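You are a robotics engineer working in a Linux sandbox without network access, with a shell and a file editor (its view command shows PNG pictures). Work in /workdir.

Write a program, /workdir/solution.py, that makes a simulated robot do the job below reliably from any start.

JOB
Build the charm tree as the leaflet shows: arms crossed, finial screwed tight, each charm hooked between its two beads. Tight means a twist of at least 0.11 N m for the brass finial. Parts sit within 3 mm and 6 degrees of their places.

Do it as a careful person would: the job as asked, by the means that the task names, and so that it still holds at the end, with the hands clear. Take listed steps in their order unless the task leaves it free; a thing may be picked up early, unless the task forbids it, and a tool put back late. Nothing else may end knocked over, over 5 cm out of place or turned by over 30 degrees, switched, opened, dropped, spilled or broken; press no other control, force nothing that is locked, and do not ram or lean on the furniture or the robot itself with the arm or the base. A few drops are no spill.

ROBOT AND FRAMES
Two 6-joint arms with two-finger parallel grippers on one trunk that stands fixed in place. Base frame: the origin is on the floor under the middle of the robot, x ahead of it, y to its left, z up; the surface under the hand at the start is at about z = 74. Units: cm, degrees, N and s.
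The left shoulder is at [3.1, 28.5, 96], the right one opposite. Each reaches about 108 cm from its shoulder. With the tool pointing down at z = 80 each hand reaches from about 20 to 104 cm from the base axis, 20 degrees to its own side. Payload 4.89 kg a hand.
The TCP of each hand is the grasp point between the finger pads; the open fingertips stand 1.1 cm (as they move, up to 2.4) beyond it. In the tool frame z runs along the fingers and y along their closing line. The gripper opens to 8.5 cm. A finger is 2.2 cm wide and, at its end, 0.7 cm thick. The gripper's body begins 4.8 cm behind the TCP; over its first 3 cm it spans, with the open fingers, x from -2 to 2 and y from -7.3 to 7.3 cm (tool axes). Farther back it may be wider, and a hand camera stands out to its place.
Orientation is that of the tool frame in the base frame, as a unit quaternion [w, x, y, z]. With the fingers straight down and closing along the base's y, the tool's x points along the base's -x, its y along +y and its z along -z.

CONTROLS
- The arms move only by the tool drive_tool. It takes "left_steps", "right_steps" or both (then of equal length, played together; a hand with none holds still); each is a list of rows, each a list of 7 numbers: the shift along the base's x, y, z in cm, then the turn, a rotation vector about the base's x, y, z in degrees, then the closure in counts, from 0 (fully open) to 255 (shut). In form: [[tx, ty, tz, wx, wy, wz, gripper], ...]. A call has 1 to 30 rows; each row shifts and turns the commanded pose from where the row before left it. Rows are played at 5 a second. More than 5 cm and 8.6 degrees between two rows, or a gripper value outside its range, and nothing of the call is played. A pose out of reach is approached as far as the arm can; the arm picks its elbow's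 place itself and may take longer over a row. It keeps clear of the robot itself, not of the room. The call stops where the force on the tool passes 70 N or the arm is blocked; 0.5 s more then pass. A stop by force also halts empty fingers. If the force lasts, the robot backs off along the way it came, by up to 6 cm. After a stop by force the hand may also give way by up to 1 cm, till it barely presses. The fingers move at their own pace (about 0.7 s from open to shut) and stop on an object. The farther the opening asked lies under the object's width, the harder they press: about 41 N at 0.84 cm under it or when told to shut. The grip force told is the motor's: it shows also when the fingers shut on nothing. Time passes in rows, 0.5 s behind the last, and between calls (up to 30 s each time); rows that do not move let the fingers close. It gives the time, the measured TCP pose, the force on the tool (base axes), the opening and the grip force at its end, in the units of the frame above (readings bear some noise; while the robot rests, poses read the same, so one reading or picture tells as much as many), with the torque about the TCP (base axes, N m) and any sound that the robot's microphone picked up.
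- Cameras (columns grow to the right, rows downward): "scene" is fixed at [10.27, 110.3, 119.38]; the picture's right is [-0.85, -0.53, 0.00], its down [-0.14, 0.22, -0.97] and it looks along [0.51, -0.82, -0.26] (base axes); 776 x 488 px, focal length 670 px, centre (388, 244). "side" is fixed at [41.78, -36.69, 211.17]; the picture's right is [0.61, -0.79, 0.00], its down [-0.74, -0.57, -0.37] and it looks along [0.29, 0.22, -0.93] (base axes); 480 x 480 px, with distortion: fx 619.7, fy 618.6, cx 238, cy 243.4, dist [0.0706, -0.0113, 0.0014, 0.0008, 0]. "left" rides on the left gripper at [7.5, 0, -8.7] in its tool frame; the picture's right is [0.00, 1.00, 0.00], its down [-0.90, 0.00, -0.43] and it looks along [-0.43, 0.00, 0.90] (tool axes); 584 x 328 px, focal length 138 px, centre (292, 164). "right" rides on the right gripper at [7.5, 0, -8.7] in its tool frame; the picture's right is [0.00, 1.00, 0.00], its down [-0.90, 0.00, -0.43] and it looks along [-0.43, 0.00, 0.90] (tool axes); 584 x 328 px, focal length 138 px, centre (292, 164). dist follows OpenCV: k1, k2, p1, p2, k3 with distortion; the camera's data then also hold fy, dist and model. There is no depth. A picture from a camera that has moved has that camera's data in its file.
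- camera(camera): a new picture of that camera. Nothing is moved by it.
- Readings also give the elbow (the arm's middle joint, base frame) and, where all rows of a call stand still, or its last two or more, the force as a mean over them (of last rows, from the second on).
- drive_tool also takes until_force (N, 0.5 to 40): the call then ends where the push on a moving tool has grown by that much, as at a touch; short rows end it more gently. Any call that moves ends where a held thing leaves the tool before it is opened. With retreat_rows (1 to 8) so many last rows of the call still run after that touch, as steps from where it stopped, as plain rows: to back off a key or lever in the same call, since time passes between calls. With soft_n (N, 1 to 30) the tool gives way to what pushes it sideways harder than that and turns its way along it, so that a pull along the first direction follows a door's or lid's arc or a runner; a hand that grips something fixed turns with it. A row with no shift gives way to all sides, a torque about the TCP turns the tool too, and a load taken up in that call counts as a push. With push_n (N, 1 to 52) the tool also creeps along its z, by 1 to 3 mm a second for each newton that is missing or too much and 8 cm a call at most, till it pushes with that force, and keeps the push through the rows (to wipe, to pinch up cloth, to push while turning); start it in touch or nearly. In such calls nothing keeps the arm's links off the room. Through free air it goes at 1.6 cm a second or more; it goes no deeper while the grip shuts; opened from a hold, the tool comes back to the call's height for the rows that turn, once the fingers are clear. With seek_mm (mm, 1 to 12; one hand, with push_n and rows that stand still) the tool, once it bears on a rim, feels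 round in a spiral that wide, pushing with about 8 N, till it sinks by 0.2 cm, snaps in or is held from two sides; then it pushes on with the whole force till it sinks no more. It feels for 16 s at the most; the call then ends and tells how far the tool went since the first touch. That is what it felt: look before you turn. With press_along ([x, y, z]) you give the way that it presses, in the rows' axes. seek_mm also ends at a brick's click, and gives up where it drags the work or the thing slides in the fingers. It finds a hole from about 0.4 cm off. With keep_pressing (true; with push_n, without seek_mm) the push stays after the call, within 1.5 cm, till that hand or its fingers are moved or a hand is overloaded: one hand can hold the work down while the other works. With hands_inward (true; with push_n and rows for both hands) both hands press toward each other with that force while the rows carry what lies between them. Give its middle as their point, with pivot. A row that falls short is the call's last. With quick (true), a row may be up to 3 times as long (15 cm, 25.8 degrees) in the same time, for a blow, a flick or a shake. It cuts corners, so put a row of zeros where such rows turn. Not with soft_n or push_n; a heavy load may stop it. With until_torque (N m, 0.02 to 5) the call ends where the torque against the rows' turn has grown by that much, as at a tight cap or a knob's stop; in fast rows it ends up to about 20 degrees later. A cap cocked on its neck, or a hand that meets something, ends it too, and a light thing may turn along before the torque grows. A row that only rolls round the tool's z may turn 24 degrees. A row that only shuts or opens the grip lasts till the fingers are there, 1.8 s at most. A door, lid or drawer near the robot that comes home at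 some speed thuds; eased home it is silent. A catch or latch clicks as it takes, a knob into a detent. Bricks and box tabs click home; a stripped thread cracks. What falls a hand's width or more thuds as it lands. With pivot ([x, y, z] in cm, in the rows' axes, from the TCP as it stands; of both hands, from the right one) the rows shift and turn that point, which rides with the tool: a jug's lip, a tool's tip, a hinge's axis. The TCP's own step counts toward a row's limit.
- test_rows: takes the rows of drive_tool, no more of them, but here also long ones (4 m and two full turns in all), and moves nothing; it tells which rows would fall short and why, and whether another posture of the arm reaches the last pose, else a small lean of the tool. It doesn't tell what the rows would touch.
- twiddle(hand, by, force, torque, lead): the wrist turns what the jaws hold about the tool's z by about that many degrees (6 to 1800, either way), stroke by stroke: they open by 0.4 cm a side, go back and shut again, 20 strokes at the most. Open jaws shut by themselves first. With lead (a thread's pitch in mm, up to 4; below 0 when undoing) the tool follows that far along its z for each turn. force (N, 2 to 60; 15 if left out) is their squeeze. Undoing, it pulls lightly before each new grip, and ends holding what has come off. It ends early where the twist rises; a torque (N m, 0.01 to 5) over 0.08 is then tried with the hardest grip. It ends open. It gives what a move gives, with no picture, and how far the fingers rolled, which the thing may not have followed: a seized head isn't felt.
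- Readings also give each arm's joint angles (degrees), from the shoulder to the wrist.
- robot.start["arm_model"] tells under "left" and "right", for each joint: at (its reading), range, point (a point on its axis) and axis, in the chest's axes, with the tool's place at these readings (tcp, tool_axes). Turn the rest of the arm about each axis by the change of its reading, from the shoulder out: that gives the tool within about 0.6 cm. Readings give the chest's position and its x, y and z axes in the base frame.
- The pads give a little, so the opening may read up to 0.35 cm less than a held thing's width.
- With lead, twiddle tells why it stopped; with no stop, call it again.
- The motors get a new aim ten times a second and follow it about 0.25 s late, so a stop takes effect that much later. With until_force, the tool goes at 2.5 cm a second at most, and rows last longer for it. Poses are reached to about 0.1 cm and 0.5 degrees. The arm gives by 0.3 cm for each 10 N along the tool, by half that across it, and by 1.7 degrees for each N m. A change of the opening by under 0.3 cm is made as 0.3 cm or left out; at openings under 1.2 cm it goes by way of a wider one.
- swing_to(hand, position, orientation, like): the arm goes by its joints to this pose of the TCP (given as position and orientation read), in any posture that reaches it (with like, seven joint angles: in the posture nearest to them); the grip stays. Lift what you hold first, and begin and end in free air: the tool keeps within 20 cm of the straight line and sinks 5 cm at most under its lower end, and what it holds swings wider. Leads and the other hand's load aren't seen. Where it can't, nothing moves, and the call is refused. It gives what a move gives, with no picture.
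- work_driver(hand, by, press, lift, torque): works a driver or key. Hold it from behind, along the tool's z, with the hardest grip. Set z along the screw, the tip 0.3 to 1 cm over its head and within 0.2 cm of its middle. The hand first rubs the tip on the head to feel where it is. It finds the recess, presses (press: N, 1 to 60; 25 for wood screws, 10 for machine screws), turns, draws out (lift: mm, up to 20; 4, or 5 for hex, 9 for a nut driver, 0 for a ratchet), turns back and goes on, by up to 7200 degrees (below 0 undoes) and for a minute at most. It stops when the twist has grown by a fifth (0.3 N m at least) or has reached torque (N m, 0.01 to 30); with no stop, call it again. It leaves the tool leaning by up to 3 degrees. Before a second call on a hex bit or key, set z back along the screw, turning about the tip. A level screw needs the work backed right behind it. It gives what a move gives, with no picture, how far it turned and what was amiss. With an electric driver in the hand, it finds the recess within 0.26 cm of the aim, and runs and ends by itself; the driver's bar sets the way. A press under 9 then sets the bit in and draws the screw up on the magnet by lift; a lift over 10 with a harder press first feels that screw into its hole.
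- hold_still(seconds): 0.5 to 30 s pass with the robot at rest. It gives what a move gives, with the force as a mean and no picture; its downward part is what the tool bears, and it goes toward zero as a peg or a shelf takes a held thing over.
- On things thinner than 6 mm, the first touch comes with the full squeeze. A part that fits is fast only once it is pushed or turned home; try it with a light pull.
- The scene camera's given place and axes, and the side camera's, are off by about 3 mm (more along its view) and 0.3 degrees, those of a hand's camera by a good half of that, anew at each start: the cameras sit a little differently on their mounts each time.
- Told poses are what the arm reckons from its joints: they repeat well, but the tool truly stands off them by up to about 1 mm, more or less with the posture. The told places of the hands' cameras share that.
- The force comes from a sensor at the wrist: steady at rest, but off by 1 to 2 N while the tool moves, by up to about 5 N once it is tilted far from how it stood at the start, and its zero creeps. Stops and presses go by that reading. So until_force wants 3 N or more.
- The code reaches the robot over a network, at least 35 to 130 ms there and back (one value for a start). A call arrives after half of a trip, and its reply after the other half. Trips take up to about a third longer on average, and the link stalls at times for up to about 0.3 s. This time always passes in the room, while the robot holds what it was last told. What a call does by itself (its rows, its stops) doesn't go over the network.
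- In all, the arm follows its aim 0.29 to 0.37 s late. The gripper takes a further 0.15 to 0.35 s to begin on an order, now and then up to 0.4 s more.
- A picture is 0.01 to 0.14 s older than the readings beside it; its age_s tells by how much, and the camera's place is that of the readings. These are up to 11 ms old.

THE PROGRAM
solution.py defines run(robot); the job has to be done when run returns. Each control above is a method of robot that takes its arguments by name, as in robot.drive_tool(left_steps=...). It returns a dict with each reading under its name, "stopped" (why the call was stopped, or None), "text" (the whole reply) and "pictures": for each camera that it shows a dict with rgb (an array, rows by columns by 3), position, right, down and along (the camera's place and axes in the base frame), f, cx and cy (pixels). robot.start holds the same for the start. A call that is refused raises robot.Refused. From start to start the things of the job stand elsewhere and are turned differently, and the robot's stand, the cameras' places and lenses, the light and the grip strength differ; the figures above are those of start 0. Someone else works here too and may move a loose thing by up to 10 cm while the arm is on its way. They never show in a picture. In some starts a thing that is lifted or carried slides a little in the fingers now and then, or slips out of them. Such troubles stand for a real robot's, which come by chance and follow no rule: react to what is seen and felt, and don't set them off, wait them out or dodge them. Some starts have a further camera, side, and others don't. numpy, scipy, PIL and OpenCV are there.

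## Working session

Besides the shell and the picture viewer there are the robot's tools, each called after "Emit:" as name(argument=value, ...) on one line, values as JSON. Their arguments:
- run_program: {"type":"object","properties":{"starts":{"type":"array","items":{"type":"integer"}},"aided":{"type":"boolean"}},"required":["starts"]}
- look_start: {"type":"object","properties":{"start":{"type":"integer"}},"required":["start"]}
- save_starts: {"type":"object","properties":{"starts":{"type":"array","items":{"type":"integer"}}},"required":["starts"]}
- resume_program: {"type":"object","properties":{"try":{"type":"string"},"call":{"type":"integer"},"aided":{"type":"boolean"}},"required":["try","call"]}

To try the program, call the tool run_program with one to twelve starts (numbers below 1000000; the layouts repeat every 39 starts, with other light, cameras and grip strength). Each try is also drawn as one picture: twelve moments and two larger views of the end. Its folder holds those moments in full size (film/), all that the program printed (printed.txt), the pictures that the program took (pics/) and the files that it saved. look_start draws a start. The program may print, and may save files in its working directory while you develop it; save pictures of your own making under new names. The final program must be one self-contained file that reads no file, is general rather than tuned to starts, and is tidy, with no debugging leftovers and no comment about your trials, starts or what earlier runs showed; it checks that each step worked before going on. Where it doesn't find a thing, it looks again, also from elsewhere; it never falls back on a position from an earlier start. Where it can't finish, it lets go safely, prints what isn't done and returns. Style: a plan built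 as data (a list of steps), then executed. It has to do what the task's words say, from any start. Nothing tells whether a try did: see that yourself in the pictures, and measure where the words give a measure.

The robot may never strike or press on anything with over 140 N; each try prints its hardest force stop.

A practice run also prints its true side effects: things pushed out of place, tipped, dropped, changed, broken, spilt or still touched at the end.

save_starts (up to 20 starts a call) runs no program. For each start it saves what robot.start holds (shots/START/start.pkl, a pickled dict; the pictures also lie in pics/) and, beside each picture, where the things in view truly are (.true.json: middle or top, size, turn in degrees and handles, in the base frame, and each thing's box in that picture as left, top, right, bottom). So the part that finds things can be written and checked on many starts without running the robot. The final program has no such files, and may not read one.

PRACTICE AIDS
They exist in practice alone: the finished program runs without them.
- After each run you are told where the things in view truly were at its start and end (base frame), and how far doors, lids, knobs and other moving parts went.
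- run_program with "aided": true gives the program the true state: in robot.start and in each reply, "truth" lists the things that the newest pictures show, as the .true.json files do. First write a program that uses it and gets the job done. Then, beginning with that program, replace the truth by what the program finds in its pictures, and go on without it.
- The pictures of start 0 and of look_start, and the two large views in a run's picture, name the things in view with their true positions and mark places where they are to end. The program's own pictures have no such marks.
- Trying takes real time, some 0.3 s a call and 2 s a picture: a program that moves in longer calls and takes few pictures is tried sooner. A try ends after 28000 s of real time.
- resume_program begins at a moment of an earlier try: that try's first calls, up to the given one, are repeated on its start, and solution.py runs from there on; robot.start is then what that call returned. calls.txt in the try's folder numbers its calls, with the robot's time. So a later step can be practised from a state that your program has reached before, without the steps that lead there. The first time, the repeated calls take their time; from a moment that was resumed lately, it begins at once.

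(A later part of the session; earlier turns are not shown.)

```bash
cd /workdir && sed -n 1420,1950p solution.py
```

```text
    def look(self, hand):
        picture = self.robot.camera(camera=hand)['pictures'][hand]
        view = View(picture, self.tool(hand), self.width(hand))
        return view.correct(*self.lenses[hand]) if hand in self.lenses else view

    def look_around(self, lookouts):
        """Views from (hand, x, y, z, tilt) with open fingers; the first ones also calibrate the cameras."""
        views = {hand: [] for hand in HANDS}
        for hand, x, y, z, tilt in lookouts:
            self.go(hand, shift(x, y, z) @ turn(y=-tilt) @ DOWN)
            self.open(hand)
            views[hand].append(self.look(hand))
        for hand in set(HANDS) - set(self.lenses):
            white = table_white(views[hand])
            offset = mount_offset([view.correct(white, np.zeros(3)) for view in views[hand]])
            self.lenses[hand] = white, offset
            for view in views[hand]:
                view.correct(1, offset)
        return views['left'] + views['right']


# ---------------------------------------------------------------------------------------------------
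# Keeping track of the things on the table
# ---------------------------------------------------------------------------------------------------

class Watch(Hands):
    """The hands as observers. handled is the part last reached for, whose pose a setback puts in doubt."""

    def __init__(self, robot):
        super().__init__(robot)
        self.handled = None

    def survey(self):
        """Look over the whole table, and then from close by at each part that is not plainly where it was."""
        views, former = self.look_around(LOOKOUTS), self.bench.things
        fresh = Bench((), *table_span(views))
        tree = [thing for thing in self.bench.tree() if thing is not self.handled]
        fresh.things = still_built(tree, views, fresh) if tree else []
        take_stock(views, fresh)
        if fresh.missing():
            views += self.look_around(FURTHER_LOOKOUTS)
            take_stock(views, fresh)
        sure, unsure = Bench((), fresh.edge, fresh.ends), []
        for thing in fresh.things:
            same = [old for old in former if old.kind == thing.kind and norm(old.middle() - thing.middle()) < 0.7
                    and old is not self.handled and old not in sure.things]
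            if same or thing.kind in BULKY or not former:
                sure.things.append(same[0] if same else thing)
            else:
                unsure.append(thing)
        unsure = [old for old in former if old not in sure.things and old.kind in sure.missing()] + unsure
        self.bench = Bench(sure.things + unsure, sure.edge, sure.ends)
        for thing in unsure:
            if thing.kind in sure.missing() and (thing.kind.endswith('block') or self.study(thing, sure.things)):
                sure.things.append(thing)
            else:
                self.bench.things.remove(thing)
        for kind in sure.missing():
            self.seek(kind, views)

    def seek(self, kind, views):
        """Look from close by at the few places where a missing part seems to show, on the table or on a thing."""
        rests = [Rest(shift(z=up) @ pose, yaws) for up in (0, 1.6, 2.8) for pose, yaws in MODELS[kind].rests]
        tried = []
        for _, thing in suspects(kind, rests, views, self.bench, count=16):
            if len(tried) < 4 and all(norm(thing.middle() - middle) > 2.0 for middle in tried):
                tried.append(thing.middle())
                if self.study(thing, self.bench.things):
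                    self.bench.things.append(thing)
                    return

    def study(self, thing, things):
        """Look at a part from several sides and set its pose right; gives whether it is there at all."""
        views, expected, middle = [], thing.pose, thing.middle()
        for hand, pose in self.bench.close_lookouts(thing):
            with suppress(Setback):
                self.go(hand, pose)
                self.open(hand)
                views.append(self.look(hand))
        if len(views) < 2 or find_any_way_up(thing, views, things) < 0.2 + LEAST_MATCH[thing.kind] / 2:
            return False
        if thing.seat is not None and norm((thing.middle() - middle) / (0.7, 0.7, 1.4)) < 1:
            thing.pose = expected
        else:
            thing.seat = None
            thing.settle(0.35)
        return True

    def locate(self, group, view, spread, **how):
        """Set right, from close by, the poses of things that should be about where they were seen."""
        before = [thing.pose for thing in group]
        fit(group, [view], self.bench.things, spread, **how)
        if gap(group[0].pose, before[0]) > 1.2 or not agrees(group[0], [view], self.bench.things):
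            for thing, pose in zip(group, before):
                thing.pose = pose
            raise Setback(f'the {group[0].kind} is not where it should be')

    def locate_loose(self, thing, view):
        turning = 2 if thing.kind == 'arm' or lean(thing.pose) > 45 else 0
        self.locate([thing], view, (0.4, 0.4, 0, 0, 0, turning), frame=shift(*thing.middle()))

    def locate_tree(self, part, view, focus):
        """See where the tree stands, most exactly one part of it near a point."""
        tree = [part] + [thing for thing in self.bench.tree() if thing is not part]
        self.locate(tree, view, AS_A_TREE, frame=shift(*focus), focus=focus)
        if part.kind == 'arm':
            self.locate([part], view, (0.2, 0.2, 0.05, 0, 0.7, 1.5), frame=part.pose @ shift(z=0.7), focus=focus,
                        reaches=(3, 1.5))

    def seen_in_hand(self, view, guess, slips=(0,)):
        """How well the held part shows, and its pose in the tool's frame, if it slid down by about one of slips.

        It keeps to the guess unless the view speaks clearly against it. A part that hangs far down from
        the fingers may also have swung in them.
        """
        thing, things = self.held.thing, self.bench.things
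        upright = shift(*place(view.tool, (0, 0, 1.4))) @ turn(z=heading(view.tool @ turn(z=90)) - 90)
        spread = (0.05, 0.03, 0.4, 0.3, 0.3 if thing.kind in ('spacer', 'finial') else 1.5, 0.3)
        known, thing.pose = thing.pose, view.tool @ guess
        tried = [(1.2 * (match([thing], [view], things) or 0), guess)] if self.held.seen is not None else []

        def weigh(trust):
            tried.append((trust * (match([thing], [view], things) or 0), inv(view.tool) @ thing.pose))

        for slip in slips:
            thing.pose = shift(z=-slip) @ view.tool @ guess
            fit([thing], [view], things, spread, upright, thing.pose[:3, 3], (4, 2, 1.5))
            weigh(0.9 if slip else 1)
        if self.held.seen is not None and thing.kind.endswith(('mast', 'charm')):
            thing.pose = view.tool @ max(tried, key=lambda option: option[0])[1]
            fit([thing], [view], things, (0.3, 0.05, 1, 0.3, 5, 0.3), upright, reaches=(4, 3, 2, 1.5, 1.5))
            weigh(0.9)
        thing.pose = known
        return max(tried, key=lambda option: option[0])

    def has_grip(self):
        return abs(self.width(self.held.hand) - self.held.grip.width) < 0.4

    def feel_grip(self):
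        if not self.has_grip():
            raise Setback(f'the {self.held.thing.kind} is not rightly in the fingers')

    def regrip(self, change):
        """Allow for a change, in the tool's frame, of the held part's pose."""
        hand, thing, grip, seen = self.held
        self.held = Hold(hand, thing, grip._replace(pose=grip.pose @ inv(change)), seen)
        thing.pose = self.tool(hand) @ inv(self.held.grip.pose)

    def gauge_grip(self, view):
        """See whether the held part has slid in the fingers since it was last seen there, and allow for it."""
        self.feel_grip()
        _, thing, _, earlier = self.held
        agreement, seen = self.seen_in_hand(view, earlier, np.arange(0, thing.model.slack, 0.5))
        if agreement < LEAST_MATCH[thing.kind] / 2:
            raise Setback(f'the {thing.kind} has turned in the fingers')
        self.held = self.held._replace(seen=seen)
        self.regrip(seen @ inv(earlier))


# ---------------------------------------------------------------------------------------------------
# The job: taking a part, bringing it to its place, and checking it there
# ---------------------------------------------------------------------------------------------------

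NUDGES = sorted(((0.16 * (i + k % 2 / 2), 0.14 * k) for i in range(-4, 4) for k in range(-2, 3)),
                key=lambda nudge: np.hypot(nudge[0], 1.5 * nudge[1]))[:27]
TIGHT, PITCH = 0.2, 1.0
TRIES = 6


class Job(Watch):
    """The actions that a plan's steps can name; each raises Setback where it does not work out.

    results holds, for each step that is done, the part that it built in.
    """

    def __init__(self, robot, plan):
        super().__init__(robot)
        self.plan, self.site, self.results = plan, None, {}

    def frame(self, name):
        """The tree's frame, as given by the part that the step of this name built in."""
        part = self.results[name]
        return part.pose @ inv(part.seat)

    def tool_for(self, pose):
        """The tool's pose that gives the held part a pose."""
        return pose @ self.held.grip.pose

    def choose(self, thing, goals, way, rescue=False):
        """The easiest transfer of a thing that also has a clear way through the air, or None."""
        for transfer in islice(self.bench.transfers(thing, goals, way, rescue, self.held), 12):
            _, hand, _, grip, goal = transfer
            start = self.tool(hand) if self.held else shift(z=self.bench.lift(thing)) @ gripping(thing, grip)
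            arrival = on_way(goal, way[0]) @ grip.pose
            if self.way(hand, start, arrival, PARKED[other(hand)], Hold(hand, thing, grip, None)):
                return transfer
        return None

    def aim(self, goals, way):
        """The one of the goals that the held part is best brought to."""
        transfer = self.choose(self.held.thing, goals, way)
        if transfer is None:
            raise Setback(f'the {self.held.thing.kind} cannot be brought to its place as it is held')
        return transfer.goal

    def take(self, transfer):
        """Grip a part and lift it clear, farther if it slides on the way up."""
        _, hand, thing, grip, _ = transfer
        self.handled = thing
        self.open(hand, grip.width + OPEN_TO_TAKE)
        self.go(hand, way_in(gripping(thing, grip))[0])
        self.locate_loose(thing, self.look(hand))
        above, _, pose = way_in(gripping(thing, grip))
        self.slide(hand, above @ shift(z=0.5))
        self.guarded(hand, pose)
        before = thing.pose
        self.locate_loose(thing, self.look(hand))
        if gap(thing.pose, before) > 0.5:
            raise Setback(f'the {thing.kind} has moved')
        self.shut(hand)
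        x, _, z = place(inv(pose), self.tool(hand)[:3, 3])
        self.held = Hold(hand, thing, Grip(grip.pose @ shift(x, 0, z), grip.width), None)
        self.feel_grip()
        self.held = self.held._replace(seen=self.seen_in_hand(self.look(hand), inv(self.held.grip.pose))[1])
        height = thing.middle()[2] + self.bench.lift(thing)
        for _ in range(3):
            if thing.middle()[2] < height - 0.3:
                self.slide(hand, shift(z=height - thing.middle()[2]) @ self.tool(hand), 0.6)
                self.gauge_grip(self.look(hand))

    def let_go(self, pose):
        """Open a little, which leaves the part in a pose, and draw the hand back."""
        hand, thing, grip, _ = self.held
        self.open(hand, max(self.width(hand), grip.width) + OPEN_TO_LEAVE)
        thing.pose = pose
        self.guarded(hand, way_in(self.tool(hand))[0])

    def set_down(self, goals):
        """Bring the held part to one of some goals on the bare table, and see that it rests there."""
        hand, thing, *_ = self.held
        goal = self.aim(goals, SETTING)
        self.go(hand, self.tool_for(SETTING[0] @ goal))
        self.gauge_grip(self.look(hand))
        self.slide(hand, self.tool_for(SETTING[1] @ goal), 0.4, until_force=BUMP)
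        self.slide(hand, self.tool_for(shift(z=-0.25) @ goal), 0.12, until_force=TOUCH)
        self.feel_grip()
        if thing.pose[2, 3] > goal[2, 3] + 0.7:
            self.slide(hand, shift(z=1.5) @ self.tool(hand), 0.5)
            raise Setback(f'there is something under the {thing.kind}')
        self.let_go(thing.pose)
        thing.settle(np.inf)
        self.locate_loose(thing, self.look(hand))

    def move(self, thing, goals):
        """Move a part to one of some goals on the bare table; gives whether there is a way to."""
        transfer = self.choose(thing, goals, SETTING, rescue=True)
        if transfer:
            self.take(transfer)
            self.set_down(goals)
            if lean(thing.pose) > 30 and not self.study(thing, self.bench.things):
                raise Setback(f'the {thing.kind} is not where it was laid')
        return transfer is not None

    def fetch(self, step, site):
        """Take a step's part so that it can be brought to a tree at a site, by way of open ground if need be.

        One that has fallen over comes first; if it is hemmed in, its neighbours are set aside.
        """
        kind, goals, way = step.kind, goals_for(step, site), step.way
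        for _ in range(5):
            fallen = [thing for thing in self.bench.loose(kind) if lean(thing.pose) > 10]
            things = fallen or self.bench.lined_up(self.undone(), site)
            for thing in things:
                if transfer := self.choose(thing, goals, way):
                    return self.take(transfer)
            if not (any(self.move(thing, self.bench.stopovers(thing, self.site, goals, way)) for thing in things)
                    or any(self.move(each, self.bench.resting_places(each, self.site))
                           for thing in things for each in self.bench.neighbours(thing))):
                break
        raise Setback(f'no {kind} is seen that can be brought to its place')

    def lower(self, pose, goal, way):
        """Lower the held part from a pose, slowly where it may touch; gives the height reached over a goal."""
        hand, thing, *_ = self.held
        _, mouth, end = (offset[2, 3] for offset in way)
        poses = []
        while (height := pose[2, 3] - goal[2, 3]) > end - 0.35:
            pose = shift(z=-0.35 if end + 0.9 < height < mouth - 0.5 else -0.12) @ pose
            poses.append(self.tool_for(pose))
        self.play(hand, poses, until_force=TOUCH)
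        self.feel_grip()
        return thing.pose[2, 3] - goal[2, 3]

    def touch_down(self, goal, way, nudge, height):
        """Bring the held part to a height, a nudge beside a goal, and lower it from there."""
        hand, thing, *_ = self.held
        aside = self.tool_for(goal)[:3, 1]
        x, y, _ = nudge @ np.array([np.cross(aside, (0, 0, 1)), aside])
        self.slide(hand, shift(z=max(goal[2, 3] + height - thing.pose[2, 3], 0)) @ self.tool(hand), 0.3, pause=0)
        self.slide(hand, self.tool_for(shift(x, y, height) @ goal), 0.4)
        return self.lower(shift(x, y, height) @ goal, goal, way)

    def sink(self, goal, way):
        """Lower the held part along a way of heights; gives whether it got down.

        A first stop may be a mere graze. Stopped again, it stands on the rim, and is lifted and tried a
        little to one side. Where the way down is too short to be judged by eye, the rim's height is felt first.
        """
        hand, thing, *_ = self.held
        clear, mouth, end = (offset[2, 3] for offset in way)
        height, down = clear - 0.5, end + min(0.8, 0.6 * (mouth - end))
        if mouth - end < 1:
            error = self.touch_down(goal, way, (0, 0.55), height) - mouth
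            self.regrip(shift(*(-error * self.tool(hand)[2, :3])))
            height = mouth + 0.4
        for nudge in NUDGES:
            reached = self.touch_down(goal, way, nudge, height)
            if reached > down:
                reached = self.lower(thing.pose, goal, way)
            if reached > end + 0.8 and abs(reached - mouth) > 0.35:
                with suppress(Setback):
                    self.gauge_grip(self.look(hand))
                reached = thing.pose[2, 3] - goal[2, 3]
            if reached < down:
                return True
            height = reached + 0.45
        self.slide(hand, shift(z=clear - reached) @ self.tool(hand), 0.5)
        return False

    def hook(self, goal, way):
        """Lead the held charm's hook over the rod and down onto it; gives whether it got there."""
        hand, thing, *_ = self.held
        corners = [self.tool_for(goal @ offset) for offset in way]
        for stretch, stride in ((corners[1:2], 0.4), (corners[2:], 0.18)):
            poses = [pose for a, b in zip([self.tool(hand)] + stretch, stretch) for pose in line(a, b, stride)]
            if self.play(hand, poses, until_force=TOUCH):
                break
        self.feel_grip()
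        if gap(thing.pose, goal) < 0.65:
            return True
        reached = np.argmin([gap(self.tool(hand), corner) for corner in corners[:-1]])
        for corner in corners[reached::-1]:
            self.slide(hand, corner, 0.3)
        return False

    def build_in(self, step, fitting):
        """Take a step's part, see it and the tree from close by, fit it on, and see that it stays."""
        self.fetch(step, self.frame(step.on))
        hand, thing, *_ = self.held
        seat = inv(self.frame(step.on)) @ self.aim(goals_for(step, self.frame(step.on)), step.way)
        for _ in range(2):
            for up, aside in step.looks:
                goal = self.frame(step.on) @ seat
                over = self.tool_for(shift(z=up) @ goal @ step.way[0])
                self.go(hand, max((over @ shift(y=side) for side in (aside, -aside)), key=ARMS[hand].reaches))
                view = self.look(hand)
                self.gauge_grip(view)
                self.locate_tree(self.results[step.on], view, (goal @ step.way[1])[:3, 3])
            goal = self.frame(step.on) @ seat
            self.slide(hand, self.tool_for(goal @ step.way[0]), 0.7)
            self.results[step.name], thing.seat = thing, seat
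            if fitting(goal, step.way):
                break
            thing.seat = None
        else:
            raise Setback(f'the {thing.kind} does not go on')
        self.let_go(goal)
        self.locate([thing], self.look(hand), (0.2, 0.2, 0.2, 0, 0, 0), reaches=(3, 1.5))
        thing.pose = goal

    def stand_foot(self, step):
        """Stand the foot, square to the fingers, where the tree can be reached from all sides."""
        if not self.bench.all('foot'):
            raise Setback('the foot is not seen')
        self.site = self.bench.choose_site(self.plan)
        if self.site is None:
            raise Setback('there is no room for the tree')
        for thing in self.bench.in_the_way(self.site):
            if not self.move(thing, self.bench.resting_places(thing, self.site)):
                raise Setback(f'the {thing.kind} is in the way')
        self.fetch(step, self.site)
        foot = self.held.thing
        self.set_down(goals_for(step, self.site))
        self.results[step.name], foot.seat = foot, turn(z=90 * round(heading(inv(self.site) @ foot.pose) / 90))

    def put_on(self, step):
        self.build_in(step, self.sink)

    def hang(self, step):
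        self.build_in(step, self.hook)

    def screw_down(self, step):
        """Take the finial from straight above and turn it until the wrist feels it tight, twice over."""
        finial = self.handled = self.results[step.on]

        def effort(option):
            hand, pose, width = option[0], finial.pose @ option[1].pose, option[1].width + OPEN_TO_TAKE
            cost = strain(hand, way_in(pose), width, self.bench.balls(), self.bench.edge)
            return cost + np.nan_to_num(abs(ARMS[hand].joints(pose)[0, 5])) / 90 + gap(self.tool(hand), pose) / 50

        hand, grip = min(product(HANDS, grips_to(0.35, 2.95, AROUND, [0])), key=effort)
        self.open(hand, grip.width + OPEN_TO_TAKE)
        self.go(hand, way_in(finial.pose @ grip.pose)[0])
        self.locate_tree(finial, self.look(hand), finial.pose[:3, 3])
        above, _, pose = way_in(shift(*finial.pose[:3, 3]) @ turn(z=heading(finial.pose)) @ grip.pose)
        self.slide(hand, above @ shift(z=0.5))
        self.guarded(hand, pose)
        stops = 0
        for _ in range(7):
            reply = self.robot.twiddle(hand=hand, by=60 if stops else 720, force=15, torque=TIGHT, lead=PITCH)
            stops = stops + 1 if 'torque asked for' in (self.note(reply) or '') else 0
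            if stops == 2:
                break
        self.guarded(hand, way_in(self.tool(hand))[0])
        if stops < 2:
            raise Setback('the finial does not come tight')
        finial.pose, finial.seat = self.frame(step.on) @ step.seat, step.seat
        self.locate_tree(finial, self.look(hand), finial.pose[:3, 3])
        self.results[step.name] = finial

    def inspect(self, step):
        """Look over the finished tree."""
        self.review()
        if self.undone() == [step]:
            self.results[step.name] = self.results[step.on]

    def review(self):
        """Survey the table; a step whose part is not seen in its place is no longer done."""
        self.survey()
        self.results = {name: part for name, part in self.results.items() if part in self.bench.tree()}
        if 'foot' in self.results:
            self.site = self.frame('foot')

    def undone(self):
        return [step for step in self.plan if self.results.get(step.name) not in self.bench.tree()]

    def unload(self):
        """Empty the hands and draw them back. What is held goes onto open ground, or else straight down."""
        if self.held:
            self.play(self.held.hand, [], pause=3)
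        if self.held and self.held.thing.seat is None and self.has_grip():
            with suppress(Setback):
                self.set_down(self.bench.resting_places(self.held.thing, self.site))
        if self.held:
            hand, thing, *_ = self.held
            if thing.seat is not None:
                step = next(step for step in self.plan if self.results.get(step.name) is thing)
                self.let_go(self.frame(step.on) @ thing.seat)
            elif self.width(hand) > 0.3:
                height = (thing.balls()[:, 2] - thing.balls()[:, 3]).min() - TABLE
                self.slide(hand, shift(z=-max(height, 0)) @ self.tool(hand), 0.4, until_force=TOUCH)
                self.let_go(thing.pose)
            else:
                self.bench.things.remove(thing)
                self.let_go(thing.pose)
        for hand in HANDS:
            if gap(self.tool(hand), PARKED[hand]) > 2:
                self.slide(hand, self.tool(hand) @ shift(z=-3), 0.5, until_force=BUMP)

    def carry_out(self):
        """Do the steps in their order, each anew after a setback, and end with both hands empty and clear."""
        mishaps, tries, upset = (Setback, self.robot.Refused), Counter(), True
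        while upset or self.undone():
            name = 'looking round' if upset else self.undone()[0].name
            tries[name] += 1
            if tries[name] > TRIES:
                break
            try:
                if upset:
                    self.unload()
                    self.review()
                    tries[name], upset = 0, False
                else:
                    self.handled = None
                    self.undone()[0].action(self, self.undone()[0])
            except mishaps as mishap:
                print(f'{name}: {mishap}')
                upset = True
        with suppress(*mishaps):
            self.unload()
        for hand in HANDS:
            with suppress(*mishaps):
                self.park(hand)


# ---------------------------------------------------------------------------------------------------
# The plan, in the leaflet's order. A step has an action, the kind of part, the step whose part carries
# it, its seat in the tree's frame, the way to that seat, and the places (up, aside) from the start of
# that way at which the hand stops to look.
# ---------------------------------------------------------------------------------------------------

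Step = namedtuple('Step', 'name action kind on seat way looks', defaults=(None,) * 5)

LOWER, UPPER = shift(z=16.1), shift(z=21.5) @ turn(z=90)
HOOKING = [shift(-4, 0, 2.4), shift(-0.7, 0, 2.4), shift(-0.25, 0, 1.95), shift(0, 0, 1.4), shift(0, 0, 0.1)]
BESIDE, ABOVE = [(0, 3.5)], [(3, 0), (0, 0)]


def hanging(name, colour, arm, along):
    """The step that hangs a charm so far along an arm."""
    hub, facing = {'lower arm': (LOWER, 90), 'upper arm': (UPPER, -90)}[arm]
    return Step(name, Job.hang, colour + ' charm', arm, hub @ shift(along, 0, 0.33) @ turn(z=facing), HOOKING, [(0, 0)])


PLAN = [
    Step('foot', Job.stand_foot, 'foot', None, np.eye(4), SETTING),
    Step('mast', Job.put_on, 'mast', 'foot', shift(z=1.7), sinking(3.2, 1.9, 0), ABOVE),
    Step('lower arm', Job.put_on, 'arm', 'mast', LOWER, sinking(9.0, 6.65, 1.0), BESIDE),
    Step('spacer', Job.put_on, 'spacer', 'mast', shift(z=17.5), sinking(7.6, 5.25, 0), BESIDE),
    Step('upper arm', Job.put_on, 'arm', 'mast', UPPER, sinking(3.6, 1.25, 0), BESIDE),
    Step('finial', Job.put_on, 'finial', 'mast', shift(z=23.5), sinking(1.6, 0.5, 0), BESIDE),
    Step('finial tight', Job.screw_down, on='finial', seat=shift(z=22.9)),
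    hanging('first yellow charm', 'yellow', 'lower arm', -GAPS[0]),
    hanging('second yellow charm', 'yellow', 'lower arm', GAPS[0]),
    hanging('first red charm', 'red', 'lower arm', -GAPS[1]),
    hanging('second red charm', 'red', 'lower arm', GAPS[1]),
    hanging('first green charm', 'green', 'upper arm', GAPS[0]),
    hanging('second green charm', 'green', 'upper arm', -GAPS[0]),
    hanging('first blue charm', 'blue', 'upper arm', GAPS[1]),
    hanging('second blue charm', 'blue', 'upper arm', -GAPS[1]),
    Step('inspection', Job.inspect, on='foot'),
]


def run(robot):
    job = Job(robot, PLAN)
    job.carry_out()
    undone = [step.name for step in job.undone()]
    print('Not done: ' + ', '.join(undone) if undone else 'The charm tree is built.')
```

```bash
cd /workdir && cat t_end.py; ls runs/033_start5001
```

```text
# end state of each aided try, from the last truth seen per thing
import sys,glob,pickle,numpy as np
for d in sorted(sum([glob.glob(f'runs/{r}_*') for r in sys.argv[1:]],[])):
    for f in sorted(glob.glob(d+'/v*.pkl'))[::-1]:
        T=pickle.load(open(f,'rb'))['truth'] or []
        if sum('charm' in t['name'] and 'block' not in t['name'] for t in T)==8 and sum('arm'==t['name'][-3:] and 'charm' not in t['name'] for t in T)==2: break
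    arms=sorted([t for t in T if t['name']=='beaded arm'],key=lambda t:t['centre'][2]); out=[]
    for col,a,g in (('yellow',0,5.6),('red ball',0,11.2),('green',1,5.6),('blue',1,11.2)):
        for t in T:
            if t['name'].startswith(col):
                y=np.radians(arms[a]['yaw']); v=np.subtract(t['centre'],arms[a]['centre'])
                out.append((abs(v[0]*np.cos(y)+v[1]*np.sin(y))-g,-v[0]*np.sin(y)+v[1]*np.cos(y),(t['yaw']-arms[a]['yaw'])%180-90,t.get('tilt',0)))
    o=np.array(out); print(d[5:],f[-8:],'along',o[:,0].round(2),'across %.2f yaw %.0f tilt %.0f'%tuple(abs(o[:,1:]).max(0)))
calls.txt
film
film.png
pics
printed.txt
solution.py
```

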